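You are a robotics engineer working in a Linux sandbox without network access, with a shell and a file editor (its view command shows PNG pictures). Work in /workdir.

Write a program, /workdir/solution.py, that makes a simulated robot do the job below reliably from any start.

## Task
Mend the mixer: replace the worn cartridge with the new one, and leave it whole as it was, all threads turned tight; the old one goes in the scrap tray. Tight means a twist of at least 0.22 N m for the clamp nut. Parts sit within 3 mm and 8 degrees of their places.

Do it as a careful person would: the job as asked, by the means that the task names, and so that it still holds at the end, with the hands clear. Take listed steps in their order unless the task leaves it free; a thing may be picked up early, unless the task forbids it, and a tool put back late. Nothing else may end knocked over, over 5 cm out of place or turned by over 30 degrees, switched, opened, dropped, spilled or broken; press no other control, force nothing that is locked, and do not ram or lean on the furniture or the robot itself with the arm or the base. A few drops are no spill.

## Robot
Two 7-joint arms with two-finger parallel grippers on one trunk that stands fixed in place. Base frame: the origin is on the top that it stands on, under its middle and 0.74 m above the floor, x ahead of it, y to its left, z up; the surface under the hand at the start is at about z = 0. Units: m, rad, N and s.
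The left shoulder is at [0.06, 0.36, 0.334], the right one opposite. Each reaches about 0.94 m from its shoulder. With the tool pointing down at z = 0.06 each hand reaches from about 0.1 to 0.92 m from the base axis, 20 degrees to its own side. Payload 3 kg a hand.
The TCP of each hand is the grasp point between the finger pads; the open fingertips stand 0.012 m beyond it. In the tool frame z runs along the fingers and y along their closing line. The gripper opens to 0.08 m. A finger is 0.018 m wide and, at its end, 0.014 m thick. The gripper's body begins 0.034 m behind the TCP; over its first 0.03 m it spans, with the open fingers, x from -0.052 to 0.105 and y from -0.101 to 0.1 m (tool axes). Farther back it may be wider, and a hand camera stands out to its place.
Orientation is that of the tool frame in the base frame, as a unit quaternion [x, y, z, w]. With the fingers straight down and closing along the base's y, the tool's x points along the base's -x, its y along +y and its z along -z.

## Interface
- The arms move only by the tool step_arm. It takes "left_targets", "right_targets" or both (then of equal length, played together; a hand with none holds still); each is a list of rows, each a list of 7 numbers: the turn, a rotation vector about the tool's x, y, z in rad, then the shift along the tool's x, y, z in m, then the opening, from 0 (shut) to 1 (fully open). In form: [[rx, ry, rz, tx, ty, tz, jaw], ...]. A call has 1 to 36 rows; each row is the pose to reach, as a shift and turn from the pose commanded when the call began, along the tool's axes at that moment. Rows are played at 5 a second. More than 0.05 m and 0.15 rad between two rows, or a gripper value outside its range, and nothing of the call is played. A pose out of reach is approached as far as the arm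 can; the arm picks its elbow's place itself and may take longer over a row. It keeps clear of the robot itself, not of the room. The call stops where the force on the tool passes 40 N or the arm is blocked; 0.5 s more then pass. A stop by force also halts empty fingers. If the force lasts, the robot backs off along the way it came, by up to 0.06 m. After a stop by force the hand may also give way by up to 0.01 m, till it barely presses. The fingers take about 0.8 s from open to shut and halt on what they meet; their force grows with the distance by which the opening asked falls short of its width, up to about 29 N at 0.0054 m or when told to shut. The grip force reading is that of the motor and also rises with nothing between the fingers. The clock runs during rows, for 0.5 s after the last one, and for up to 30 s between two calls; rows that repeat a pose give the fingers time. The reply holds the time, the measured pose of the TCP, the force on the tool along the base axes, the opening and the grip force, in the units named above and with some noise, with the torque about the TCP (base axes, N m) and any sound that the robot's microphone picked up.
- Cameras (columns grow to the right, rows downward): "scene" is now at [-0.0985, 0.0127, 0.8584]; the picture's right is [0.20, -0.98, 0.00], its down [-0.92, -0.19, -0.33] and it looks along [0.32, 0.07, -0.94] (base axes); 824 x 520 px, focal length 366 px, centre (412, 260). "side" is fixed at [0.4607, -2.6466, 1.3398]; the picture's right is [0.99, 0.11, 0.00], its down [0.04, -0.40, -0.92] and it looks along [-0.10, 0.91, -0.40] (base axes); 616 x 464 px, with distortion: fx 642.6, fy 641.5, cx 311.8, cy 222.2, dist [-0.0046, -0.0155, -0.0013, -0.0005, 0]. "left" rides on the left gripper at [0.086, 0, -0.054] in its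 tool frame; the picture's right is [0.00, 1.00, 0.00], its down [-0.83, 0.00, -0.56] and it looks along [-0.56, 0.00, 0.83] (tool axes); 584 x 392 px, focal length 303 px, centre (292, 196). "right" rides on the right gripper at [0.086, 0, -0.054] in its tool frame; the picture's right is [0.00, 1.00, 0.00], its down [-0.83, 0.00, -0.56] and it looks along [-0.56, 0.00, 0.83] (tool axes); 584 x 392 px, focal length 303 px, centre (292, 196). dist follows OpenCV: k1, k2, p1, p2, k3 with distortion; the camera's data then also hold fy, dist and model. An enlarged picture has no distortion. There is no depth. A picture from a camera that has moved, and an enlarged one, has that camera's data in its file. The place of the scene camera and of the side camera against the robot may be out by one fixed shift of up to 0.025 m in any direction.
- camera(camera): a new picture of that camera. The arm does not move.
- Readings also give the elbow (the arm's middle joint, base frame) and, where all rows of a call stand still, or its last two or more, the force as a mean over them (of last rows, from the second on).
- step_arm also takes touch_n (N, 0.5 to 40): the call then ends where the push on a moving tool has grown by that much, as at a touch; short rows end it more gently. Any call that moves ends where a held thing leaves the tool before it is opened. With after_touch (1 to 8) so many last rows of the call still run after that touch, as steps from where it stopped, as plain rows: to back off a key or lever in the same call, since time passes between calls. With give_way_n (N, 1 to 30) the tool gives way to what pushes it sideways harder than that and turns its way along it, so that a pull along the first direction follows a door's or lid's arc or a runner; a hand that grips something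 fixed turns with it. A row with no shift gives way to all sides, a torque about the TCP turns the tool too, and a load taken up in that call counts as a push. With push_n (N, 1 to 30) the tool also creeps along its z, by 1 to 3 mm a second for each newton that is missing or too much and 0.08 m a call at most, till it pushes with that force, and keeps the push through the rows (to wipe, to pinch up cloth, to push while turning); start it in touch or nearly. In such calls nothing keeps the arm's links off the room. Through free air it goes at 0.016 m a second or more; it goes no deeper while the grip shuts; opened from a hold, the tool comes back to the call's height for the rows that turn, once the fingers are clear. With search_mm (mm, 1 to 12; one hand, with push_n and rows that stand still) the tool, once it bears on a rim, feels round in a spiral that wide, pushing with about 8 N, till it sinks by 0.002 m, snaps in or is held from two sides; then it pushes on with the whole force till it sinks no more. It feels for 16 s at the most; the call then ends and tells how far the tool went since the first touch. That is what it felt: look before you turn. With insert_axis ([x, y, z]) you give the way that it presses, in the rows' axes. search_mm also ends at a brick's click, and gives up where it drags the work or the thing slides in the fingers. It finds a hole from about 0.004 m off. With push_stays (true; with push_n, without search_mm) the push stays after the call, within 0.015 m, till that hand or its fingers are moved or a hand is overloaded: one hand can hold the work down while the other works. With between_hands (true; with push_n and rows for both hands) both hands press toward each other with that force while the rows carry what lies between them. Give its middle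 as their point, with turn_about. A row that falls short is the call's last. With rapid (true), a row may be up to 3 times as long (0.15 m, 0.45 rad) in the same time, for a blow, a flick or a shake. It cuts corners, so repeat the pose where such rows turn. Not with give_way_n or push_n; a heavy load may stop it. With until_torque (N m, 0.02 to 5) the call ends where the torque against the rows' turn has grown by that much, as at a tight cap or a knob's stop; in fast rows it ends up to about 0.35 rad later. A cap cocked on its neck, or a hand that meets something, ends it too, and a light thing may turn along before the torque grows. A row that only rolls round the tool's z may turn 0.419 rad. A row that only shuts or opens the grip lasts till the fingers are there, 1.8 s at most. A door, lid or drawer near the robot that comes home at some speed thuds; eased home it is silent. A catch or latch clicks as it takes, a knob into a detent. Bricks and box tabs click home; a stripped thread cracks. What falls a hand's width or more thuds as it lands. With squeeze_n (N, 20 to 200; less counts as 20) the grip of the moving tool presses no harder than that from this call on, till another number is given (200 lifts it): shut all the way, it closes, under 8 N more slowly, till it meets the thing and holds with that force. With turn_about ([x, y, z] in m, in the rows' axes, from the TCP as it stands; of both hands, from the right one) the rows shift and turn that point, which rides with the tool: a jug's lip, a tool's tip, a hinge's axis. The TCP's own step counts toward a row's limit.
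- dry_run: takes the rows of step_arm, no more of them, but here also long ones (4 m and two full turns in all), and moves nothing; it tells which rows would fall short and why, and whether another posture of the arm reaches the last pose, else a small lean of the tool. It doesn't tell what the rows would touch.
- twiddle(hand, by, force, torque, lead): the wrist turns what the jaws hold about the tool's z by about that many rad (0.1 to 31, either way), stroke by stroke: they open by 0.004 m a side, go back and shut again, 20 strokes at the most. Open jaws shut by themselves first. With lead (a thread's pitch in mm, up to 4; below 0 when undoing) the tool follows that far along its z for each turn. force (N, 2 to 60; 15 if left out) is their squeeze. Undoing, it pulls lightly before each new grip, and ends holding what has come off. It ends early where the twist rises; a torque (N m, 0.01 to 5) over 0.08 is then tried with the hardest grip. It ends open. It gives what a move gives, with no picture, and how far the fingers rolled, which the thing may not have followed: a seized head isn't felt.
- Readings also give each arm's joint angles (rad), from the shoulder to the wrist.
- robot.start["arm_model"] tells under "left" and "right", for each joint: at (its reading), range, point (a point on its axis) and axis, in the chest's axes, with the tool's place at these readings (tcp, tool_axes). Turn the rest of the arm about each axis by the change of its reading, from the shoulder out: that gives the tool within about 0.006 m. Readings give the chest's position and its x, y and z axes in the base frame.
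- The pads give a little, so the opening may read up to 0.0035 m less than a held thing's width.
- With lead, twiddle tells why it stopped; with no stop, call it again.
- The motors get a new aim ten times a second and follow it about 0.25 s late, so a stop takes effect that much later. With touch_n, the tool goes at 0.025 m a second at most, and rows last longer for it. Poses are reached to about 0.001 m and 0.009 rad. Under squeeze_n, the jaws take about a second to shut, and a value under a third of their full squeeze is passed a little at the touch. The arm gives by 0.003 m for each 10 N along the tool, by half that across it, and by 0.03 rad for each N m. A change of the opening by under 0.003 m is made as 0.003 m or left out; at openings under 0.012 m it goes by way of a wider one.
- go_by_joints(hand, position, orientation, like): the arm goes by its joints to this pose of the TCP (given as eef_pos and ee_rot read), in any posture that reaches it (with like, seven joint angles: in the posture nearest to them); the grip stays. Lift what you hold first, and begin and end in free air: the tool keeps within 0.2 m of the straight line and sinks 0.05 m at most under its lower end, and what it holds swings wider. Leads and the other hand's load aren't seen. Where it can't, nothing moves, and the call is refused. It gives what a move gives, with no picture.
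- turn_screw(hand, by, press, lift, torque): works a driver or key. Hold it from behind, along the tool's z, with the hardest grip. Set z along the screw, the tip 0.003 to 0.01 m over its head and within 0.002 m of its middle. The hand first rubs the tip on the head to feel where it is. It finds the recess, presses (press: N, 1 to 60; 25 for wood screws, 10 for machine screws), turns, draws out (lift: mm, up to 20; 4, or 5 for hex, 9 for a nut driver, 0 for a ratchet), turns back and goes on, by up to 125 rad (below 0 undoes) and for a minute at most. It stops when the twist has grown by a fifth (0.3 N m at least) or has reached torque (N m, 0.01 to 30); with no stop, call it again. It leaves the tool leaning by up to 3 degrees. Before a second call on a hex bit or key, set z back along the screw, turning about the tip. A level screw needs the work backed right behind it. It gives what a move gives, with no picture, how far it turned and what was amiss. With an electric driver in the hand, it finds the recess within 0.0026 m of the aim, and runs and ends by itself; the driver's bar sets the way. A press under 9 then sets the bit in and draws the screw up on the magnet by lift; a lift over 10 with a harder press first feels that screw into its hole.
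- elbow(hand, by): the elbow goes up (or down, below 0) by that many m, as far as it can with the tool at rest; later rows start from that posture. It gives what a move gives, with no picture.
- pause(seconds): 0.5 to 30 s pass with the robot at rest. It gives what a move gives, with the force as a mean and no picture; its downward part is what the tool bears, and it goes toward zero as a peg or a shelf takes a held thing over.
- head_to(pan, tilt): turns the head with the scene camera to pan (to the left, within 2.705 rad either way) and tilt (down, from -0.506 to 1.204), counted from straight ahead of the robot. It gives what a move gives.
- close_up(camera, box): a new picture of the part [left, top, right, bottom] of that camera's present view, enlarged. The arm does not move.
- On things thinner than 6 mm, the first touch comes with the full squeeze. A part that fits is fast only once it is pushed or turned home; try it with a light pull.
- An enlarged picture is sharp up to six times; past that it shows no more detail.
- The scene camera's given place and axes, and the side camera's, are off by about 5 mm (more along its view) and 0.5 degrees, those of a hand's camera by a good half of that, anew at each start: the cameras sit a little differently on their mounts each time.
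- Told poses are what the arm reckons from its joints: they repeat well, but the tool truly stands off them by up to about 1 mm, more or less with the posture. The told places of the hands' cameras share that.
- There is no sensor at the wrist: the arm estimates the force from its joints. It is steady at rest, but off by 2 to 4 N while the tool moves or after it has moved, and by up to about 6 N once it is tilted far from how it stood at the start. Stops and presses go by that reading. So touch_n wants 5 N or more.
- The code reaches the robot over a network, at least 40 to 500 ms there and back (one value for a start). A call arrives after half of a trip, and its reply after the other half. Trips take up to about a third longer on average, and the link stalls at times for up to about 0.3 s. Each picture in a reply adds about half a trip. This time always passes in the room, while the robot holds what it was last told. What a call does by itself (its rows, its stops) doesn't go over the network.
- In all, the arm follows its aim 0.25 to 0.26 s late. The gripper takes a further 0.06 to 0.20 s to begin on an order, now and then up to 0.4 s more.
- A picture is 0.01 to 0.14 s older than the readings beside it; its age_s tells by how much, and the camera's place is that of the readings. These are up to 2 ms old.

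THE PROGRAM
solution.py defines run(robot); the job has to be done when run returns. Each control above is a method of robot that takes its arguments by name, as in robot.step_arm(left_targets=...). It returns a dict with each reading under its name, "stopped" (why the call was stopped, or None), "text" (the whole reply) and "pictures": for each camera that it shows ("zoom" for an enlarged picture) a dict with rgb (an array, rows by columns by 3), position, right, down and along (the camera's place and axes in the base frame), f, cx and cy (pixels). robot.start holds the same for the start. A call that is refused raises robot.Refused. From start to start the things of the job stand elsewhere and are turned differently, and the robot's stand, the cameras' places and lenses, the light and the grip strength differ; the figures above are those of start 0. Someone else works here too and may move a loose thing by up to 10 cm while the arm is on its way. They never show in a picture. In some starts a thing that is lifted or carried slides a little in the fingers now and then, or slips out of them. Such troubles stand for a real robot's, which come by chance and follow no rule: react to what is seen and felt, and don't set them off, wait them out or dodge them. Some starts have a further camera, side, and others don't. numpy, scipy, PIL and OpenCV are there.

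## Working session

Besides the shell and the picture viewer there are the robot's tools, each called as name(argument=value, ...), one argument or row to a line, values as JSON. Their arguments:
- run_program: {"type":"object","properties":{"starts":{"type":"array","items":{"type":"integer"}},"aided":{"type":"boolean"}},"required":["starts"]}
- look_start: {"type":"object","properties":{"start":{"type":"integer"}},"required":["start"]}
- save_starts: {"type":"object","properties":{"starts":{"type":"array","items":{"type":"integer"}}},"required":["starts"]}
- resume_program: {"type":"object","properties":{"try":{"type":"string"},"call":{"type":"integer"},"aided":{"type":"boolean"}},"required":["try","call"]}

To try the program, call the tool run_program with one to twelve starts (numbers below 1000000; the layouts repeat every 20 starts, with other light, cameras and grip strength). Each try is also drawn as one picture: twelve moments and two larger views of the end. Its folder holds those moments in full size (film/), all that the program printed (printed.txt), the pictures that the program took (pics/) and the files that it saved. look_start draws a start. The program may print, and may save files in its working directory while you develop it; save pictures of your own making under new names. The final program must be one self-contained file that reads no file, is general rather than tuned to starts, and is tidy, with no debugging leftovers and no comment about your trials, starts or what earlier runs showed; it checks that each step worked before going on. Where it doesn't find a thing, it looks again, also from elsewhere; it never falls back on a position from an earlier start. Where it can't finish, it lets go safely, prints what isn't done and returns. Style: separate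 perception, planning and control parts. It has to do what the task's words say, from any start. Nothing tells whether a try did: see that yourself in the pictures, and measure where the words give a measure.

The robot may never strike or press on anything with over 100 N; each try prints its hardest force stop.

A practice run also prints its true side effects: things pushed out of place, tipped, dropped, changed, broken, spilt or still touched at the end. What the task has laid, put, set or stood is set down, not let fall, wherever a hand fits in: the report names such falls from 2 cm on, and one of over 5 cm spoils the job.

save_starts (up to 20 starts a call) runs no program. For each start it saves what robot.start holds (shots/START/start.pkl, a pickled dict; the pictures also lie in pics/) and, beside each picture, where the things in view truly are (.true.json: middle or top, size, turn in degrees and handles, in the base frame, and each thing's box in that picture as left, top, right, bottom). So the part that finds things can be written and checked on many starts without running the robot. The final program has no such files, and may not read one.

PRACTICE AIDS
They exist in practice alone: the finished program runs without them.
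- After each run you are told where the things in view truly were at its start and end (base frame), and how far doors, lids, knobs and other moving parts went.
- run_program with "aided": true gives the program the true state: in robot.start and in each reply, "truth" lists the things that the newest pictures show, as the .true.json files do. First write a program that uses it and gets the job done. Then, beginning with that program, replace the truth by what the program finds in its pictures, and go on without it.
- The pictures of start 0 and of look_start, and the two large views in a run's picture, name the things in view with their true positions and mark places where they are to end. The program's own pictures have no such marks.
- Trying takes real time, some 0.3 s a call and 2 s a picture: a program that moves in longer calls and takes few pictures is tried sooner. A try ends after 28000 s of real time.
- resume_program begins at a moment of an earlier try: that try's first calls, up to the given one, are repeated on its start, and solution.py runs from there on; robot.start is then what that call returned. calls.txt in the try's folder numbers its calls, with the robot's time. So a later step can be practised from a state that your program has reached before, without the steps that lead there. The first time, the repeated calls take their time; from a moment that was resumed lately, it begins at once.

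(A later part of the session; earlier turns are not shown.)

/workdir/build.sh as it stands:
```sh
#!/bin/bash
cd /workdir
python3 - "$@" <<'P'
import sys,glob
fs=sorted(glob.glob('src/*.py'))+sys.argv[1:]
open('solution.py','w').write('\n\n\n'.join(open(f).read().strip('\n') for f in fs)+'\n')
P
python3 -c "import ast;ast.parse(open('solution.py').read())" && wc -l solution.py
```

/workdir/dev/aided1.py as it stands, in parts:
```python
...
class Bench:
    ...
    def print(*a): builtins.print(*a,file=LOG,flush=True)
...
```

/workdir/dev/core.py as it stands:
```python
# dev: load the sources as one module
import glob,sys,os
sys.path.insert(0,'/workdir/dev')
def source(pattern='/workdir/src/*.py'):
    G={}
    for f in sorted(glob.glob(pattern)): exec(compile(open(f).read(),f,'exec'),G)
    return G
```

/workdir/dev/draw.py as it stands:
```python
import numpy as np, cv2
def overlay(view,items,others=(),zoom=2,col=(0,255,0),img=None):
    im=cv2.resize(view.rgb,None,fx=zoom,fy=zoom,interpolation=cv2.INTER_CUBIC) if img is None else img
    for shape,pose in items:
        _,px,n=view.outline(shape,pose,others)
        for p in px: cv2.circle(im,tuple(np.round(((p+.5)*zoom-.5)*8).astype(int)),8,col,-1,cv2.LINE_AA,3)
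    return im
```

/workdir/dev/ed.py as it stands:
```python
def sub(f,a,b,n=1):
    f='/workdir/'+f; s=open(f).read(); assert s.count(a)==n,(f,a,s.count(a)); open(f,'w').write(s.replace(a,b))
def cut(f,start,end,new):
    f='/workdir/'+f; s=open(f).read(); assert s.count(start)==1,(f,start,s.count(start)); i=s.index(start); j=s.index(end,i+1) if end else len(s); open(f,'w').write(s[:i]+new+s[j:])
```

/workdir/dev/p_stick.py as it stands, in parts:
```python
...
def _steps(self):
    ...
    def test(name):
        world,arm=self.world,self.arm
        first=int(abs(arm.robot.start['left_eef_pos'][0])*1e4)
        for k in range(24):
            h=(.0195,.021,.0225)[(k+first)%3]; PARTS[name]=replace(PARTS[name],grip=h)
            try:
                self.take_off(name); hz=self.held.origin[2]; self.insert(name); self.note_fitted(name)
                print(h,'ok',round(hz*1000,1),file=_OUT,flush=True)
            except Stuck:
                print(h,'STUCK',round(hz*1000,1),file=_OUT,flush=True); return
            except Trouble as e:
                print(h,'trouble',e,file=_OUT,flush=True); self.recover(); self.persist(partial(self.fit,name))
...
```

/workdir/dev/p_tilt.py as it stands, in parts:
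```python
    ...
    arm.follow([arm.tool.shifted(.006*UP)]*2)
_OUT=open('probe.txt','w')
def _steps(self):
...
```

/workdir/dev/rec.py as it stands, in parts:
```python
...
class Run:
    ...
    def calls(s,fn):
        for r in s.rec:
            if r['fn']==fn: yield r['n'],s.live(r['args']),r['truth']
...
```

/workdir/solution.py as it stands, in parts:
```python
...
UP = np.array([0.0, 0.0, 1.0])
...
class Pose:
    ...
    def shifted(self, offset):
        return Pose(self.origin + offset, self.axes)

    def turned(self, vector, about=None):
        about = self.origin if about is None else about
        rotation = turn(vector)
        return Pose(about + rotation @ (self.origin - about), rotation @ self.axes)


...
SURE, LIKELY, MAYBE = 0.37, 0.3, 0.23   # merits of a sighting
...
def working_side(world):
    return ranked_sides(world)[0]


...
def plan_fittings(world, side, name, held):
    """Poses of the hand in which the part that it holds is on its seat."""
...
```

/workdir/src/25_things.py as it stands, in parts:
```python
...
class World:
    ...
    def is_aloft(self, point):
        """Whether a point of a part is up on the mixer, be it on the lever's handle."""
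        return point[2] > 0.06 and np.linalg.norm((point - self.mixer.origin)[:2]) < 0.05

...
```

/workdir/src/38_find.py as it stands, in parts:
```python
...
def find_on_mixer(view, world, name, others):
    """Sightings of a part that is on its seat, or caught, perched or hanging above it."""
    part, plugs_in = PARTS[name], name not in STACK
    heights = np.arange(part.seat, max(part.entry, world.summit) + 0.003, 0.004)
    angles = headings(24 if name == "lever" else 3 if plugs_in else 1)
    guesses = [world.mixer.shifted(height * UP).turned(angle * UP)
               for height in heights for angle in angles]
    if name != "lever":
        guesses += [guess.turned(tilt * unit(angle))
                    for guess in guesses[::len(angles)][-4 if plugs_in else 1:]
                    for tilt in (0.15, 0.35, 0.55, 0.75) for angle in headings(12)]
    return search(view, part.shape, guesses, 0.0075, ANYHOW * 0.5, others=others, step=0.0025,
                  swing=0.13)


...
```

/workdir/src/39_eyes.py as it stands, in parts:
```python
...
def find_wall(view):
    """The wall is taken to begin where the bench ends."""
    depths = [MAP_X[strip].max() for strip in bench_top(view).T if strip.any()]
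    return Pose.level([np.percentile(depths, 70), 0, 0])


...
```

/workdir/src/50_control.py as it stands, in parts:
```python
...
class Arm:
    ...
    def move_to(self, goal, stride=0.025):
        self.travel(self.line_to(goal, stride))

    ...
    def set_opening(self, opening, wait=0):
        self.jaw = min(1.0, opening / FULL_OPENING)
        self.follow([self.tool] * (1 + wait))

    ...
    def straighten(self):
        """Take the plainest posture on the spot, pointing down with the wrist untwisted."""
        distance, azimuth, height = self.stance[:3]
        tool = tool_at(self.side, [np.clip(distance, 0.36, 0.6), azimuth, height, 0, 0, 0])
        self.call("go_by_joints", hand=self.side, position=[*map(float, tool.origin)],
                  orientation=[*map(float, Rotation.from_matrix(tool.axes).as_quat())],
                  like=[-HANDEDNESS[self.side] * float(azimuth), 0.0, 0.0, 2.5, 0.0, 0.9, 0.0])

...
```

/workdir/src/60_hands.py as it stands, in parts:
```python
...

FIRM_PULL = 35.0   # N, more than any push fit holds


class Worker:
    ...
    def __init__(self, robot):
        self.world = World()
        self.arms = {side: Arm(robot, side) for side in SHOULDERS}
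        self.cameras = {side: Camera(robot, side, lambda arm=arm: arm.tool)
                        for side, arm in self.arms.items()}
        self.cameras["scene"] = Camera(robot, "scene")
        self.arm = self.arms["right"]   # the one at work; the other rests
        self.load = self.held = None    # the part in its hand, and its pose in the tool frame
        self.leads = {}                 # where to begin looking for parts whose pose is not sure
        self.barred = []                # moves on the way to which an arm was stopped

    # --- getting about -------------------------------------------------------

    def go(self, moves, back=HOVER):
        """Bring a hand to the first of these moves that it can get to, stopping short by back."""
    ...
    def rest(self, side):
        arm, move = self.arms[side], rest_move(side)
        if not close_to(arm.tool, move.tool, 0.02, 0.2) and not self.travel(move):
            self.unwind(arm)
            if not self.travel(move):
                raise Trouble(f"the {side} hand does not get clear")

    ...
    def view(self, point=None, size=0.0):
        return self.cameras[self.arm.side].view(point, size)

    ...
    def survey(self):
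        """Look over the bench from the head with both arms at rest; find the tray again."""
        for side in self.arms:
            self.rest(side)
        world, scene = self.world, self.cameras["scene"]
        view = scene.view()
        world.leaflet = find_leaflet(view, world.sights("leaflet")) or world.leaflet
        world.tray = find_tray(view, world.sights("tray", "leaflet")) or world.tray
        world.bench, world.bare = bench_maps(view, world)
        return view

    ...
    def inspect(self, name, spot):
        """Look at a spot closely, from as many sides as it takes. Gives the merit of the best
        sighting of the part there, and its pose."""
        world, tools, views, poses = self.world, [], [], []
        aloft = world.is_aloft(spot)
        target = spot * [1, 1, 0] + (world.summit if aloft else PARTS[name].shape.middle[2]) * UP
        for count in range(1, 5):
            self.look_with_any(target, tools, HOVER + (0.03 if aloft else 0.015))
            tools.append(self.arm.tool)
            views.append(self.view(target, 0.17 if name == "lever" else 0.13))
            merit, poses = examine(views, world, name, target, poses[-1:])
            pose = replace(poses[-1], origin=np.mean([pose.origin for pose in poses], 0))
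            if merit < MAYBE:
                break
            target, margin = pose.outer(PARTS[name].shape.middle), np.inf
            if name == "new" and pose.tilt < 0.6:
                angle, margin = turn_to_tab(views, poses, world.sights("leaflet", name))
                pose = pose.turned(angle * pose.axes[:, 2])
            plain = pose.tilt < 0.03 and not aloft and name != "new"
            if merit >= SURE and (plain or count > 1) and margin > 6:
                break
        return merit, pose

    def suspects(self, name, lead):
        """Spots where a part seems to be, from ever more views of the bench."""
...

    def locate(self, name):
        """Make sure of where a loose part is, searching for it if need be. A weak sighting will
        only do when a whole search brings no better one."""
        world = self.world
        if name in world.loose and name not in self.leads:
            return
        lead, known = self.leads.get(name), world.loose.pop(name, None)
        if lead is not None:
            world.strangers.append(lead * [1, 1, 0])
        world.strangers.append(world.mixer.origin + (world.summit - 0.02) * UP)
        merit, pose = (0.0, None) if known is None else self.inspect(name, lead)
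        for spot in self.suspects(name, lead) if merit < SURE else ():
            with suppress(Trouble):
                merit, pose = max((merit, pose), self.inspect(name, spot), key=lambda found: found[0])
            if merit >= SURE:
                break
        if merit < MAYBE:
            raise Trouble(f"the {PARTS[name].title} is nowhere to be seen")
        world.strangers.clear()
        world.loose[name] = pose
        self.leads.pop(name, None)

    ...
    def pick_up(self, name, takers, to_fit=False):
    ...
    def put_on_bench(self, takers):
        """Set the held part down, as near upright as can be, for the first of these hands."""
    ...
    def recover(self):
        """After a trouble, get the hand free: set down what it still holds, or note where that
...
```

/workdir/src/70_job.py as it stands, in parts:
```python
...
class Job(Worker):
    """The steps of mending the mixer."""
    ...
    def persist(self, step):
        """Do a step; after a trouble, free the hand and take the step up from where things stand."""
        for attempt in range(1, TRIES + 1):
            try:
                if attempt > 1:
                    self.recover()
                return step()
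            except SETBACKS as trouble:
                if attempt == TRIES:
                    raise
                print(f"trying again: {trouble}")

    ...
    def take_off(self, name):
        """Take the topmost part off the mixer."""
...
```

```bash
cd /workdir/dev && cat > t_tmp.py <<'EOF'
from ed import *
sub('src/70_job.py','''        world, scene = self.world, self.cameras["scene"]
        for side in self.arms:
            self.rest(side)
        scene.mount = None
''','''        world, scene = self.world, self.cameras["scene"]
        scene.mount = None
        world.wall = find_wall(scene.view())
        for side in self.arms:
            self.rest(side)
''')
sub('src/50_control.py','np.clip(distance, 0.36, 0.6)','np.clip(distance, 0.36, 0.5)')
sub('src/70_job.py','''        for attempt in range(1, TRIES + 1):
            try:
                if attempt > 1:''','''        self.vain_searches = 0
        for attempt in range(1, TRIES + 1):
            try:
                if attempt > 1:''')
sub('src/60_hands.py','''an arm was stopped
''','''an arm was stopped
        self.vain_searches = 0          # whole searches in this step that brought no sure sighting
''')
sub('src/60_hands.py','''FIRM_PULL = 35.0   # N, more than any push fit holds
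''','''FIRM_PULL = 35.0   # N, more than any push fit holds
SEARCHES = 3       # how often the whole bench is searched in vain for the sake of one step
''')
cut('src/60_hands.py','    def locate(self, name):','        if merit < MAYBE:\n            raise','''    def search_for(self, name, lead, best):
        """The first sure sighting of a part as (merit, pose); failing that the best, this one included."""
        for spot in self.suspects(name, lead):
            with suppress(Trouble):
                best = max(best, self.inspect(name, spot), key=lambda found: found[0])
            if best[0] >= SURE:
                return best
        self.vain_searches += 1
        return best

    def locate(self, name):
        """Make sure of where a loose part is, searching for it if need be. A weak sighting will
        only do when a whole search brings no better one."""
        world = self.world
        if name in world.loose and name not in self.leads:
            return
        lead, known = self.leads.get(name), world.loose.pop(name, None)
        if lead is not None:
            world.strangers.append(lead * [1, 1, 0])
        world.strangers.append(world.mixer.origin + (world.summit - 0.02) * UP)
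        merit, pose = (0.0, None) if known is None else self.inspect(name, lead)
        if merit < SURE and self.vain_searches < SEARCHES:
            merit, pose = self.search_for(name, lead, (merit, pose))
''')
sub('src/38_find.py','''    if name != "lever":
        guesses +=''','''    if name == "lever":   # off its seat, it tips toward its handle
        guesses += [guess.turned(dip * guess.axes[:, 1]) for guess in guesses[-len(angles):]
                    for dip in (0.2, 0.4, 0.6, 0.85, 1.1, 1.35)]
    else:
        guesses +=''')
EOF
python3 t_tmp.py && cat > p_perch.py <<'EOF'
_OUT=open('probe.txt','w')
TRIES=2; SEARCHES=1
def _steps(self):
    yield 'b',self.get_bearings
    rng=np.random.default_rng(int(abs(self.arm.robot.start['left_eef_pos'][0])*1e4))
    def drop():
        side=working_side(self.world)
        if 'lever' in self.world.fitted: self.take_off('lever')
        else:
            for _ in range(5):
                self.pick_up('lever',[side],True)
                if self.arm.side==side and plan_fittings(self.world,side,'lever',self.held): break
                self.put_on_bench([side])
        arm=self.arm
        mv=plan_fittings(self.world,arm.side,'lever',self.held)[0]
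        self.go([replace(mv,tool=mv.tool.shifted(.033*UP))],back=0.0)
        arm.move_to(arm.tool.turned(rng.uniform(-.4,.4)*UP).shifted([*rng.uniform(-.003,.003,2),-.008]))
        arm.set_opening(.076,wait=3); self.recover()
    def back():
        t=_S['t']; self.view(self.world.mixer.origin,.4); tr=dict(_S['truth']['lever'])
        try: self.persist(partial(self.set_aside,'lever')); r='ok'
        except Trouble as e: r=str(e)
        print(tr['centre'],tr['tilt'],r,round(_S['t']-t),file=_OUT,flush=True)
        if r!='ok': raise SystemError
    for k in range(4):
        yield 'd',drop
        yield 'r',back
_ih=Job.is_holding
Job.is_holding=lambda j: _ih(j) and j.arm.opening<.07
Job.steps=_steps
EOF
cd .. && sed -n '/^def find_on_mixer/,/^def find_leaning/p' src/38_find.py && ./build.sh dev/trace.py dev/p_perch.py
```

```text
def find_on_mixer(view, world, name, others):
    """Sightings of a part that is on its seat, or caught, perched or hanging above it."""
    part, plugs_in = PARTS[name], name not in STACK
    heights = np.arange(part.seat, max(part.entry, world.summit) + 0.003, 0.004)
    angles = headings(24 if name == "lever" else 3 if plugs_in else 1)
    guesses = [world.mixer.shifted(height * UP).turned(angle * UP)
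               for height in heights for angle in angles]
    if name == "lever":   # off its seat, it tips toward its handle
        guesses += [guess.turned(dip * guess.axes[:, 1]) for guess in guesses[-len(angles):]
                    for dip in (0.2, 0.4, 0.6, 0.85, 1.1, 1.35)]
    else:
        guesses += [guess.turned(tilt * unit(angle))
                    for guess in guesses[::len(angles)][-4 if plugs_in else 1:]
                    for tilt in (0.15, 0.35, 0.55, 0.75) for angle in headings(12)]
    return search(view, part.shape, guesses, 0.0075, ANYHOW * 0.5, others=others, step=0.0025,
                  swing=0.13)


def find_leaning(view, world, name, spot, others):
2525 solution.py
```

run_program(
  starts=[102,103,107,115,121,109],
  aided=true,
)

```text
start 102: the program ran to its end; ended at 1094 s after 486 calls; force stops 0; side effects: none; picture: runs/049_start102/film.png
truly, at the start (base frame, m): new cartridge middle [0.385, 0.057, 0.036], turned 131.0 degrees; cover sleeve middle [0.282, 0.1, 0.104], turned -90.0 degrees; mixer lever middle [0.252, 0.1, 0.139], turned -90.0 degrees; scrap tray top [0.156, -0.042, 0.004], turned -124.0 degrees; mixer leaflet middle [0.589, 0.048, 0.133], turned -88.0 degrees
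truly, at the end (base frame, m): new cartridge middle [0.385, 0.057, 0.036], turned 131.0 degrees; cover sleeve middle [0.282, 0.1, 0.104], turned -90.0 degrees; mixer lever middle [0.248, 0.11, 0.12], turned -156.0 degrees; worn cartridge middle [0.28, 0.1, 0.104], turned -90.0 degrees; scrap tray top [0.286, -0.059, 0.004], turned -115.0 degrees; scrap tray middle [0.286, -0.059, 0.014], turned -115.0 degrees; mixer leaflet middle [0.589, 0.048, 0.133], turned -88.0 degrees
trying again: the lever is nowhere to be seen
Traceback (most recent call last):
  File "solution.py", line 2491, in run
    try: _run(_Robot(robot))
         ~~~~^^^^^^^^^^^^^^^
  File "solution.py", line 2395, in run
    job.persist(step)
    ~~~~~~~~~~~^^^^^^
  File "solution.py", line 2152, in persist
    return step()
  File "solution.py", line 2519, in back
    if r!='ok': raise SystemError
                ^^^^^^^^^^^^^^^^^
SystemError

cpu 259 calls 486

start 103: the program ran to its end; ended at 232 s after 118 calls; force stops 0; side effects: none; picture: runs/049_start103/film.png
truly, at the start (base frame, m): new cartridge middle [0.276, 0.172, 0.036], turned -100.0 degrees; cover sleeve middle [0.232, 0.05, 0.104], turned -90.0 degrees; mixer lever middle [0.202, 0.05, 0.139], turned -90.0 degrees; scrap tray top [0.336, -0.133, 0.004], turned -75.0 degrees; mixer leaflet middle [0.574, 0.127, 0.133], turned -84.0 degrees
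truly, at the end (base frame, m): new cartridge middle [0.276, 0.172, 0.036], turned -100.0 degrees; cover sleeve middle [0.232, 0.05, 0.104], turned -90.0 degrees; mixer lever middle [0.028, 0.091, 0.019], turned -70.0 degrees; worn cartridge middle [0.23, 0.05, 0.104], turned -90.0 degrees; scrap tray top [0.336, -0.133, 0.004], turned -75.0 degrees
trying again: no hand gets at the lever
Stopped: no hand gets at the lever. Not done: d; r; d; r; d; r
cpu 41 calls 118

start 107: the program ran to its end; ended at 874 s after 290 calls; force stops 0; side effects: none; picture: runs/049_start107/film.png
truly, at the start (base frame, m): new cartridge middle [0.217, 0.182, 0.036], turned -145.0 degrees; cover sleeve middle [0.182, 0.0, 0.104], turned -90.0 degrees; mixer lever middle [0.152, 0.0, 0.139], turned -90.0 degrees; scrap tray top [0.159, -0.24, 0.004], turned -98.0 degrees; mixer leaflet middle [0.505, 0.009, 0.133], turned -84.0 degrees
truly, at the end (base frame, m): new cartridge middle [0.217, 0.182, 0.036], turned -145.0 degrees; pressure ring middle [0.182, 0.0, 0.105], turned -90.0 degrees; clamp nut middle [0.182, 0.0, 0.103], turned -90.0 degrees; cover sleeve middle [0.182, 0.0, 0.104], turned -90.0 degrees; mixer lever middle [0.151, 0.014, 0.12], turned -166.0 degrees; worn cartridge middle [0.18, 0.0, 0.104], turned -90.0 degrees; scrap tray top [0.159, -0.24, 0.004], turned -98.0 degrees; mixer leaflet middle [0.505, 0.009, 0.133], turned -84.0 degrees; scrap tray middle [0.159, -0.24, 0.014], turned -98.0 degrees
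trying again: no hand gets at the lever
Traceback (most recent call last):
  File "solution.py", line 2491, in run
    try: _run(_Robot(robot))
         ~~~~^^^^^^^^^^^^^^^
  File "solution.py", line 2395, in run
    job.persist(step)
    ~~~~~~~~~~~^^^^^^
  File "solution.py", line 2152, in persist
    return step()
  File "solution.py", line 2519, in back
    if r!='ok': raise SystemError
                ^^^^^^^^^^^^^^^^^
SystemError

cpu 194 calls 290

start 115: the program ran to its end; ended at 453 s after 252 calls; force stops 0; side effects: none; picture: runs/049_start115/film.png
truly, at the start (base frame, m): new cartridge middle [0.312, 0.018, 0.036], turned -175.0 degrees; cover sleeve middle [0.232, 0.15, 0.104], turned -90.0 degrees; mixer lever middle [0.202, 0.15, 0.139], turned -90.0 degrees; scrap tray top [0.128, -0.104, 0.004], turned -72.0 degrees; mixer leaflet middle [0.579, 0.202, 0.133], turned -94.0 degrees
truly, at the end (base frame, m): new cartridge middle [0.312, 0.018, 0.036], turned -175.0 degrees; cover sleeve middle [0.232, 0.15, 0.104], turned -90.0 degrees; mixer lever middle [0.224, 0.424, 0.013], turned 32.0 degrees; worn cartridge middle [0.23, 0.15, 0.104], turned -90.0 degrees; scrap tray top [0.128, -0.104, 0.004], turned -72.0 degrees; mixer leaflet middle [0.579, 0.202, 0.133], turned -94.0 degrees
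The mixer is whole again, and the worn cartridge is in the scrap tray.
cpu 80 calls 252

start 121: the program ran to its end; ended at 399 s after 223 calls; force stops 0; side effects: none; picture: runs/049_start121/film.png
truly, at the start (base frame, m): new cartridge middle [0.174, -0.03, 0.036], turned -22.0 degrees; cover sleeve middle [0.182, 0.1, 0.104], turned -90.0 degrees; mixer lever middle [0.152, 0.1, 0.139], turned -90.0 degrees; scrap tray top [0.101, -0.131, 0.004], turned -89.0 degrees; mixer leaflet middle [0.406, 0.104, 0.133], turned -101.0 degrees
truly, at the end (base frame, m): new cartridge middle [0.174, -0.03, 0.036], turned -22.0 degrees; cover sleeve middle [0.182, 0.1, 0.104], turned -90.0 degrees; mixer lever middle [0.357, 0.378, 0.013], turned -38.0 degrees; worn cartridge middle [0.18, 0.1, 0.104], turned -90.0 degrees; scrap tray top [0.101, -0.131, 0.004], turned -89.0 degrees; mixer leaflet middle [0.406, 0.104, 0.133], turned -101.0 degrees
trying again: the right arm fell short
Stopped: the right arm fell short. Not done: d; r
cpu 62 calls 223

start 109: the program ran to its end; ended at 377 s after 193 calls; force stops 0; side effects: none; picture: runs/049_start109/film.png
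truly, at the start (base frame, m): new cartridge middle [0.157, 0.158, 0.036], turned 123.0 degrees; cover sleeve middle [0.282, 0.0, 0.104], turned -90.0 degrees; mixer lever middle [0.252, 0.0, 0.139], turned -90.0 degrees; scrap tray top [0.239, -0.231, 0.004], turned -124.0 degrees; mixer leaflet middle [0.495, 0.104, 0.133], turned -93.0 degrees
truly, at the end (base frame, m): new cartridge middle [0.157, 0.158, 0.036], turned 123.0 degrees; cover sleeve middle [0.282, 0.0, 0.104], turned -90.0 degrees; mixer lever middle [0.522, -0.391, 0.016], turned -116.0 degrees; worn cartridge middle [0.28, 0.0, 0.104], turned -90.0 degrees; scrap tray top [0.239, -0.231, 0.004], turned -124.0 degrees
trying again: a part slipped out of the right hand
Stopped: a part slipped out of the right hand. Not done: d; r; d; r; d; r
cpu 69 calls 193
```

```bash
cd /workdir; for s in 102 103 107 115 121 109; do echo $s; cat runs/049_start$s/probe.txt; done; W=190 ./lg '049_start102' 'inspect|examine|!!|anywhere' | tail -70
```

```text
102
[0.252, 0.099, 0.141] 0 ok 65
[0.186, 0.008, 0.016] 0 ok 114
[0.048, -0.051, 0.013] 177 ok 30
[0.248, 0.11, 0.12] 96 the lever is nowhere to be seen 424
103
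[0.028, 0.091, 0.019] 90 ok 127
107
[0.151, 0.014, 0.12] 97 the lever is nowhere to be seen 777
115
[0.199, 0.152, 0.142] 23 ok 147
[0.206, 0.166, 0.118] 79 ok 68
[0.202, 0.151, 0.141] 0 ok 55
[0.224, 0.424, 0.013] 177 ok 18
121
[0.148, 0.095, 0.12] 79 ok 151
[0.15, 0.101, 0.143] 14 ok 60
[0.148, 0.123, 0.118] 86 ok 25
109
[0.141, -0.189, 0.013] 177 ok 113
 333 683.7 = inspect m0.18 at[271.6 112.7 142. ] tilt 47 ERR~[-5.8 -7.9 10.6] (true tilt 96)
 333 683.7 > inspect lever [297.1 187.5 14.7]
 336 689.0 = examine lever 1 m0.28 at[332.9 140.3 22.8] tilt 88 ERR~[ 69.5 59.4 -101.6] (true tilt 96)
 340 698.5 = examine lever 2 m0.14 at[332.8 140.1 22.8] tilt 88 ERR~[ 69.4 59.3 -101.6] (true tilt 96)
 340 698.5 = inspect m0.14 at[332.9 140.2 22.8] tilt 88 ERR~[ 69.4 59.3 -101.6] (true tilt 96)
 345 711.7 = find_anywhere lever m0.42 [ -2. -47. 23.] t90 | m0.35 [338. 132. 23.] t90 | m0.32 [-12. 17. 23.] t90 TRUE [0.248, 0.11, 0.12] 96
 345 711.7 > inspect lever [ 29.2 -36. 18.4]
 349 736.8 = examine lever 1 m0.24 at[ 35.4 -25. 48.5] tilt 89 ERR~[-239. -149.3 -85.9] (true tilt 96)
 356 756.6 = examine lever 2 m0.11 at[51.5 -7.5 31.9] tilt 155 ERR~[-219.5 -137.9 -100.8] (true tilt 96)
 356 756.6 = inspect m0.11 at[51.5 -7.5 31.9] tilt 155 ERR~[-219.5 -138. -100.8] (true tilt 96)
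 356 756.6 > inspect lever [305.1 131.4 18.4]
 363 777.6 = examine lever 1 m0.32 at[264. 112.7 54.9] tilt 92 ERR~[ 39.9 20. -80.4] (true tilt 96)
 367 788.5 = examine lever 2 m0.17 at[264. 112.7 54.9] tilt 92 ERR~[ 39.9 20.1 -80.4] (true tilt 96)
 367 788.5 = inspect m0.17 at[264. 112.7 54.9] tilt 92 ERR~[ 39.9 20.1 -80.4] (true tilt 96)
 367 788.5 > inspect lever [18.8 28.5 18.4]
 375 808.0 = examine lever 1 m0.23 at[-27.3 53.2 46.6] tilt 90 ERR~[-247. -68.2 -86.6] (true tilt 96)
 378 813.3 = examine lever 2 m0.13 at[-27.4 53.3 46.6] tilt 90 ERR~[-247.1 -68.2 -86.6] (true tilt 96)
 378 813.3 = inspect m0.13 at[-27.4 53.2 46.6] tilt 90 ERR~[-247.1 -68.2 -86.6] (true tilt 96)
 378 813.3 = find_anywhere lever m0.37 [-111. 90. 23.] t90 | m0.29 [ -2. -22. 23.] t90 | m0.28 [272. 99. 142.] t33 TRUE [0.248, 0.11, 0.12] 96
 378 813.3 > inspect lever [-88.7 65.5 18.4]
 381 833.1 = examine lever 1 m0.23 at[-73.2 50.9 28.2] tilt 177 ERR~[-323.4 -28.8 -105.3] (true tilt 96)
 381 833.1 = inspect m0.23 at[-73.2 50.9 28.2] tilt 177 ERR~[-323.4 -28.8 -105.3] (true tilt 96)
 384 839.6 = find_anywhere lever m0.25 [ 70. 256. 28.] t177 | m0.25 [148. 231. 23.] t90 | m0.23 [292. 86. 142.] t63 TRUE [0.248, 0.11, 0.12] 96
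 384 839.6 > inspect lever [ 88.8 279.1 14.7]
 387 850.7 = examine lever 1 m0.30 at[105. 282.2 49.3] tilt 91 ERR~[-168.2 187.9 -85.8] (true tilt 96)
 390 857.0 = examine lever 2 m0.20 at[105. 282.4 49.8] tilt 94 ERR~[-168. 187.9 -85.7] (true tilt 96)
 390 857.0 = inspect m0.20 at[105.1 282.4 49.8] tilt 94 ERR~[-168. 187.9 -85.7] (true tilt 96)
 390 857.0 > inspect lever [114.8 229.6 18.3]
 393 864.4 = examine lever 1 m0.17 at[ 96.3 272.1 8.1] tilt 21 ERR~[-153.5 139.7 -87.3] (true tilt 96)
 393 864.4 = inspect m0.17 at[ 96.3 272.1 8.1] tilt 21 ERR~[-153.5 139.7 -87.3] (true tilt 96)
 393 864.4 > inspect lever [317.2 96.2 123. ]
 396 869.9 = examine lever 1 m0.23 at[285.6 93.6 141.3] tilt 32 ERR~[ 46.1 -48.4 18.6] (true tilt 96)
 396 869.9 = inspect m0.23 at[285.6 93.6 141.3] tilt 32 ERR~[ 46.1 -48.4 18.6] (true tilt 96)
 399 874.0 = find_anywhere lever m0.24 [565. 665. 23.] t90 | m0.24 [570. 731. 23.] t90 | m0.20 [356. 730. 0.] t0 TRUE [0.248, 0.11, 0.12] 96
 399 874.0 > inspect lever [543.4 690.3 18.3]
 405 896.0 = examine lever 1 m0.11 at[527.3 741.9 47.6] tilt 90 ERR~[275.4 601.9 -86.2] (true tilt 96)
 405 896.0 = inspect m0.11 at[527.3 741.9 47.6] tilt 90 ERR~[275.4 601.9 -86.2] (true tilt 96)
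 405 896.0 > inspect lever [594.6 753.1 18.4]
 408 900.9 = examine lever 1 m0.27 at[584.6 777.2 30.7] tilt 106 ERR~[366.4 655.4 -98.3] (true tilt 96)
 411 907.9 = examine lever 2 m0.19 at[635.7 762.4 29.2] tilt 168 ERR~[ 358.6 655.8 -106.7] (true tilt 96)
 411 907.9 = inspect m0.19 at[635.7 762.5 29.2] tilt 168 ERR~[ 358.6 656. -106.7] (true tilt 96)
 418 927.2 = find_anywhere lever m0.17 [325. 738. 0.] t0 | m0.10 [294. 106. 123.] t0 | m0.00 [200. 706. 23.] t90 TRUE [0.248, 0.11, 0.12] 96
 421 934.0 = find_anywhere lever m0.47 [-10. 16. 23.] t90 | m0.46 [271. 104. 33.] t90 | m0.31 [550. 550. 28.] t177 TRUE [0.248, 0.11, 0.12] 96
 421 934.0 > inspect lever [-41.2 26.9 18.4]
 428 957.5 = examine lever 1 m0.35 at[-87.4 54.3 23.1] tilt 89 ERR~[-304.3 -66.6 -101.6] (true tilt 96)
 431 962.4 = examine lever 2 m0.18 at[-87.7 54.7 23.1] tilt 89 ERR~[-304.6 -66.2 -101.6] (true tilt 96)
 431 962.4 = inspect m0.18 at[-87.7 54.5 23.1] tilt 89 ERR~[-304.6 -66.4 -101.6] (true tilt 96)
 431 962.4 > inspect lever [287. 132.8 28.4]
 434 969.7 = examine lever 1 m0.28 at[314.5 161.2 36.5] tilt 108 ERR~[ 37.4 38.2 -93.2] (true tilt 96)
 438 979.7 = examine lever 2 m0.15 at[312.6 163. 31.2] tilt 108 ERR~[ 35. 38.4 -93.4] (true tilt 96)
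 438 979.7 = inspect m0.15 at[312.6 162.9 31.2] tilt 108 ERR~[ 35. 38.3 -93.4] (true tilt 96)
 438 979.7 > inspect lever [526.5 531.2 14.7]
 444 995.9 = examine lever 1 m0.03 at[539.8 520.9 32.1] tilt 110 ERR~[290.3 442.5 -98.2] (true tilt 96)
 444 995.9 = inspect m0.03 at[539.8 520.9 32.1] tilt 110 ERR~[290.3 442.5 -98.2] (true tilt 96)
 454 1015.8 = find_anywhere lever m0.34 [354. 322. 28.] t177 | m0.34 [354. 322. 28.] t177 | m0.32 [272. 112. 143.] t76 TRUE [0.248, 0.11, 0.12] 96
 454 1015.8 > inspect lever [376.6 341.8 14.7]
 457 1031.2 = examine lever 1 m0.00 at[388.8 318.7 48.9] tilt 91 ERR~[140.1 238.5 -85.9] (true tilt 96)
 457 1031.2 = inspect m0.00 at[388.8 318.7 48.9] tilt 91 ERR~[140.1 238.5 -85.9] (true tilt 96)
 457 1031.2 > inspect lever [250.3 114.3 117.7]
 460 1037.9 = examine lever 1 m0.18 at[271.9 114.8 142.4] tilt 48 ERR~[-4.6 -8. 10.9] (true tilt 96)
 460 1037.9 = inspect m0.18 at[271.9 114.8 142.4] tilt 48 ERR~[-4.6 -8. 10.9] (true tilt 96)
 463 1042.4 = find_anywhere lever m0.33 [387. 571. 28.] t177 | m0.29 [247. 293. 23.] t90 | m0.25 [278. 111. 144.] t63 TRUE [0.248, 0.11, 0.12] 96
 463 1042.4 > inspect lever [391.6 541. 14.7]
 473 1069.6 = examine lever 1 m0.00 at[438.2 541.5 23.8] tilt 92 ERR~[160.9 416.4 -91.3] (true tilt 96)
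 473 1069.6 = inspect m0.00 at[438.2 541.5 23.8] tilt 92 ERR~[160.9 416.4 -91.3] (true tilt 96)
 473 1069.6 > inspect lever [245.1 326. 18.4]
 485 1090.6 = examine lever 1 m0.01 at[194.5 346.9 49.1] tilt 89 ERR~[-23.9 232.7 -85.6] (true tilt 96)
 485 1090.6 = inspect m0.01 at[194.5 346.9 49.1] tilt 89 ERR~[-23.9 232.7 -85.6] (true tilt 96)
 485 1090.6 !! set_aside the lever is nowhere to be seen
 486 1094.2 !! set_aside the lever is nowhere to be seen
```

```bash
cd /workdir && W=190 ./lg '049_start107' 'inspect|examine|!!|anywhere|draw|make_room|find_again' | head -50; du -sh runs; df -h /workdir | tail -1
```

```text
## 049_start107
 26 55.2 = find_anywhere new m0.60 [218. 182. -0.] t1 | m0.13 [177. 7. 116.] t2 TRUE [0.217, 0.182, 0.036] 0
 47 99.5 = find_anywhere lever m0.30 [199. 586. 28.] t177 | m0.28 [214. 110. 28.] t177 | m0.24 [171. -8. 127.] t0 TRUE [0.151, 0.014, 0.12] 97
 47 99.5 > inspect lever [200.8 556. 14.7]
 80 191.9 = examine lever 1 m0.01 at[183. 533.6 21.5] tilt 69 ERR~[ 32.6 552.9 -97.6] (true tilt 97)
 80 191.9 = inspect m0.01 at[183. 533.6 21.5] tilt 69 ERR~[ 32.6 552.9 -97.6] (true tilt 97)
 80 191.9 > inspect lever [190.8 90.6 14.8]
 87 213.4 = examine lever 1 m0.19 at[141.1 80.6 31.7] tilt 112 ERR~[ 20.5 57.4 -98.3] (true tilt 97)
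 87 213.4 = inspect m0.19 at[141.1 80.6 31.7] tilt 112 ERR~[ 20.5 57.4 -98.3] (true tilt 97)
 87 213.4 > inspect lever [142.9 -15.1 142.4]
 90 222.0 = examine lever 1 m0.23 at[181.3 0.3 142.5] tilt 48 ERR~[ 39.3 -43.4 10.6] (true tilt 97)
 90 222.0 = inspect m0.23 at[181.3 0.3 142.5] tilt 48 ERR~[ 39.3 -43.4 10.6] (true tilt 97)
 95 233.0 = find_anywhere lever m0.36 [174. -6. 144.] t24 | m0.31 [ 4. -50. 23.] t90 | m0.27 [ 79. -307. 27.] t90 TRUE [0.151, 0.014, 0.12] 97
 95 233.0 > inspect lever [ 34.3 -36.9 18.4]
 103 270.6 = examine lever 1 m0.26 at[ 75. -20.8 52.6] tilt 162 ERR~[-99.5 -32.7 -90.9] (true tilt 97)
 110 292.2 = examine lever 2 m0.14 at[ 75.1 -20.5 53.3] tilt 161 ERR~[-98.9 -31.3 -90.6] (true tilt 97)
 110 292.2 = inspect m0.14 at[ 75.1 -20.5 53.3] tilt 161 ERR~[-98.9 -31.3 -90.6] (true tilt 97)
 110 292.2 > inspect lever [ 94.7 -278.6 22.4]
 117 314.0 = examine lever 1 m0.28 at[ 102.3 -279.2 20.7] tilt 87 ERR~[ -74.8 -312.7 -92.4] (true tilt 97)
 120 322.1 = examine lever 2 m0.16 at[ 101.1 -277.7 17. ] tilt 79 ERR~[ -75.4 -311. -93.6] (true tilt 97)
 120 322.1 = inspect m0.16 at[ 101.1 -277.7 17. ] tilt 79 ERR~[ -75.4 -311. -93.6] (true tilt 97)
 120 322.1 = find_anywhere lever m0.45 [ 6. -51. 23.] t90 | m0.41 [173. -6. 143.] t23 | m0.35 [-102. 74. 23.] t90 TRUE [0.151, 0.014, 0.12] 97
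 120 322.1 > inspect lever [-83.1 47.1 18.4]
 128 359.7 = examine lever 1 m0.18 at[-36.3 41.9 23.4] tilt 89 ERR~[-216.5 12.7 -91.6] (true tilt 97)
 128 359.7 = inspect m0.18 at[-36.3 41.9 23.4] tilt 89 ERR~[-216.5 12.7 -91.6] (true tilt 97)
 131 367.7 = find_anywhere lever m0.33 [ 35. 113. 23.] t90 | m0.19 [191. -4. 143.] t77 | m0.07 [223. 196. 23.] t90 TRUE [0.151, 0.014, 0.12] 97
 131 367.7 > inspect lever [ 13.8 138.4 18.4]
 138 389.1 = examine lever 1 m0.01 at[ 39.3 178.2 49. ] tilt 92 ERR~[-134.5 145. -85.9] (true tilt 97)
 138 389.1 = inspect m0.01 at[ 39.3 178.2 49. ] tilt 92 ERR~[-134.5 145. -85.9] (true tilt 97)
 141 396.8 = find_anywhere lever m0.30 [485. 659. 23.] t90 | m0.26 [436. 474. 23.] t90 | m0.26 [667. 583. 28.] t177 TRUE [0.151, 0.014, 0.12] 97
 141 396.8 > inspect lever [497.6 628.3 18.3]
 147 419.9 = examine lever 1 m0.21 at[476.1 631.3 31.6] tilt 113 ERR~[354.3 629.8 -98.2] (true tilt 97)
 147 419.9 = inspect m0.21 at[476.1 631.3 31.6] tilt 113 ERR~[354.3 629.8 -98.2] (true tilt 97)
 147 419.9 > inspect lever [461.5 495.6 18.4]
 154 436.2 = examine lever 1 m0.01 at[451.3 514.4 31.8] tilt 158 ERR~[ 309.6 470.9 -100.6] (true tilt 97)
 154 436.2 = inspect m0.01 at[451.3 514.4 31.8] tilt 158 ERR~[ 309.6 470.9 -100.6] (true tilt 97)
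 154 436.2 > inspect lever [644. 563. 14.7]
 157 443.8 = examine lever 1 m0.31 at[643.9 512.2 22.4] tilt 75 ERR~[505.6 529. -97.8] (true tilt 97)
 160 452.9 = examine lever 2 m0.23 at[644.9 512.8 22.5] tilt 75 ERR~[506.5 529.6 -97.8] (true tilt 97)
 160 452.9 = inspect m0.23 at[644.5 512.7 22.4] tilt 75 ERR~[506.1 529.6 -97.8] (true tilt 97)
 170 480.9 = find_anywhere lever m0.27 [576. 358. 23.] t90 | m0.25 [330. 573. 23.] t90 | m0.25 [267. 665. 28.] t177 TRUE [0.151, 0.014, 0.12] 97
 170 480.9 > inspect lever [601.1 335.9 18.3]
 176 503.8 = examine lever 1 m0.03 at[653.1 345.5 23.4] tilt 90 ERR~[ 473.8 314.7 -101.6] (true tilt 97)
 176 503.8 = inspect m0.03 at[653.1 345.5 23.4] tilt 90 ERR~[ 473.8 314.7 -101.6] (true tilt 97)
 176 503.8 > inspect lever [304.7 594.1 18.4]
 179 512.1 = examine lever 1 m0.09 at[309.5 651.4 23.4] tilt 90 ERR~[ 149.5 605.7 -101.6] (true tilt 97)
 179 512.1 = inspect m0.09 at[309.5 651.4 23.4] tilt 90 ERR~[ 149.5 605.7 -101.6] (true tilt 97)
 179 512.1 > inspect lever [296.4 656.4 14.7]
 186 527.8 = examine lever 1 m0.28 at[300.4 660.2 52.8] tilt 160 ERR~[126.4 650.3 -90.9] (true tilt 97)
 189 536.2 = examine lever 2 m0.18 at[269.5 669.8 29. ] tilt 113 ERR~[149.8 646. -96.5] (true tilt 97)
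431M	runs
/dev/vda        252G  2.1G   80G   3% /
```

```bash
cd /workdir/dev && cat > t_tmp.py <<'EOF'
from rec import *
from draw import overlay
import cv2
ims=[]
for name in ('049_start102','049_start107','049_start115','049_start121'):
    R=Run(name); k=0
    for n,a,truth in R.calls('examine'):
        views,world,nm,spot=a[:4]
        t=truth['lever']
        if world.is_aloft(spot) and t['tilt']>60 and t['centre'][2]>.1 and k<4:
            print(name,n,len(views),t); ims.append(cv2.resize(views[-1].rgb,(480,322))); k+=1
while len(ims)%4: ims.append(0*ims[0])
cv2.imwrite('/workdir/m.png',np.vstack([np.hstack(ims[i:i+4]) for i in range(0,len(ims),4)])[...,::-1])
EOF
python3 t_tmp.py | cut -c1-220
```

```text
049_start102 333 1 {'name': 'mixer lever', 'centre': [0.248, 0.11, 0.12], 'size': [0.048, 0.107, 0.032], 'yaw': -156.0, 'tilt': 96, 'foot_top_z': [0.061, 0.179], 'at': 333}
049_start102 396 1 {'name': 'mixer lever', 'centre': [0.248, 0.11, 0.12], 'size': [0.048, 0.107, 0.032], 'yaw': -156.0, 'tilt': 96, 'foot_top_z': [0.061, 0.179], 'at': 396}
049_start102 460 1 {'name': 'mixer lever', 'centre': [0.248, 0.11, 0.12], 'size': [0.048, 0.107, 0.032], 'yaw': -156.0, 'tilt': 96, 'foot_top_z': [0.061, 0.179], 'at': 460}
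049_start107 90 1 {'name': 'mixer lever', 'centre': [0.151, 0.014, 0.12], 'size': [0.048, 0.107, 0.032], 'yaw': -166.0, 'tilt': 97, 'foot_top_z': [0.06, 0.179], 'at': 90}
049_start115 142 1 {'name': 'mixer lever', 'centre': [0.206, 0.166, 0.118], 'size': [0.048, 0.107, 0.032], 'yaw': -119.0, 'tilt': 79, 'foot_top_z': [0.058, 0.178], 'at': 142}
049_start115 145 2 {'name': 'mixer lever', 'centre': [0.206, 0.166, 0.118], 'size': [0.048, 0.107, 0.032], 'yaw': -119.0, 'tilt': 79, 'foot_top_z': [0.058, 0.178], 'at': 145}
049_start121 85 1 {'name': 'mixer lever', 'centre': [0.148, 0.095, 0.12], 'size': [0.048, 0.107, 0.032], 'yaw': -89.0, 'tilt': 79, 'foot_top_z': [0.059, 0.18], 'at': 85}
049_start121 88 2 {'name': 'mixer lever', 'centre': [0.148, 0.095, 0.12], 'size': [0.048, 0.107, 0.032], 'yaw': -89.0, 'tilt': 79, 'foot_top_z': [0.059, 0.18], 'at': 88}
```

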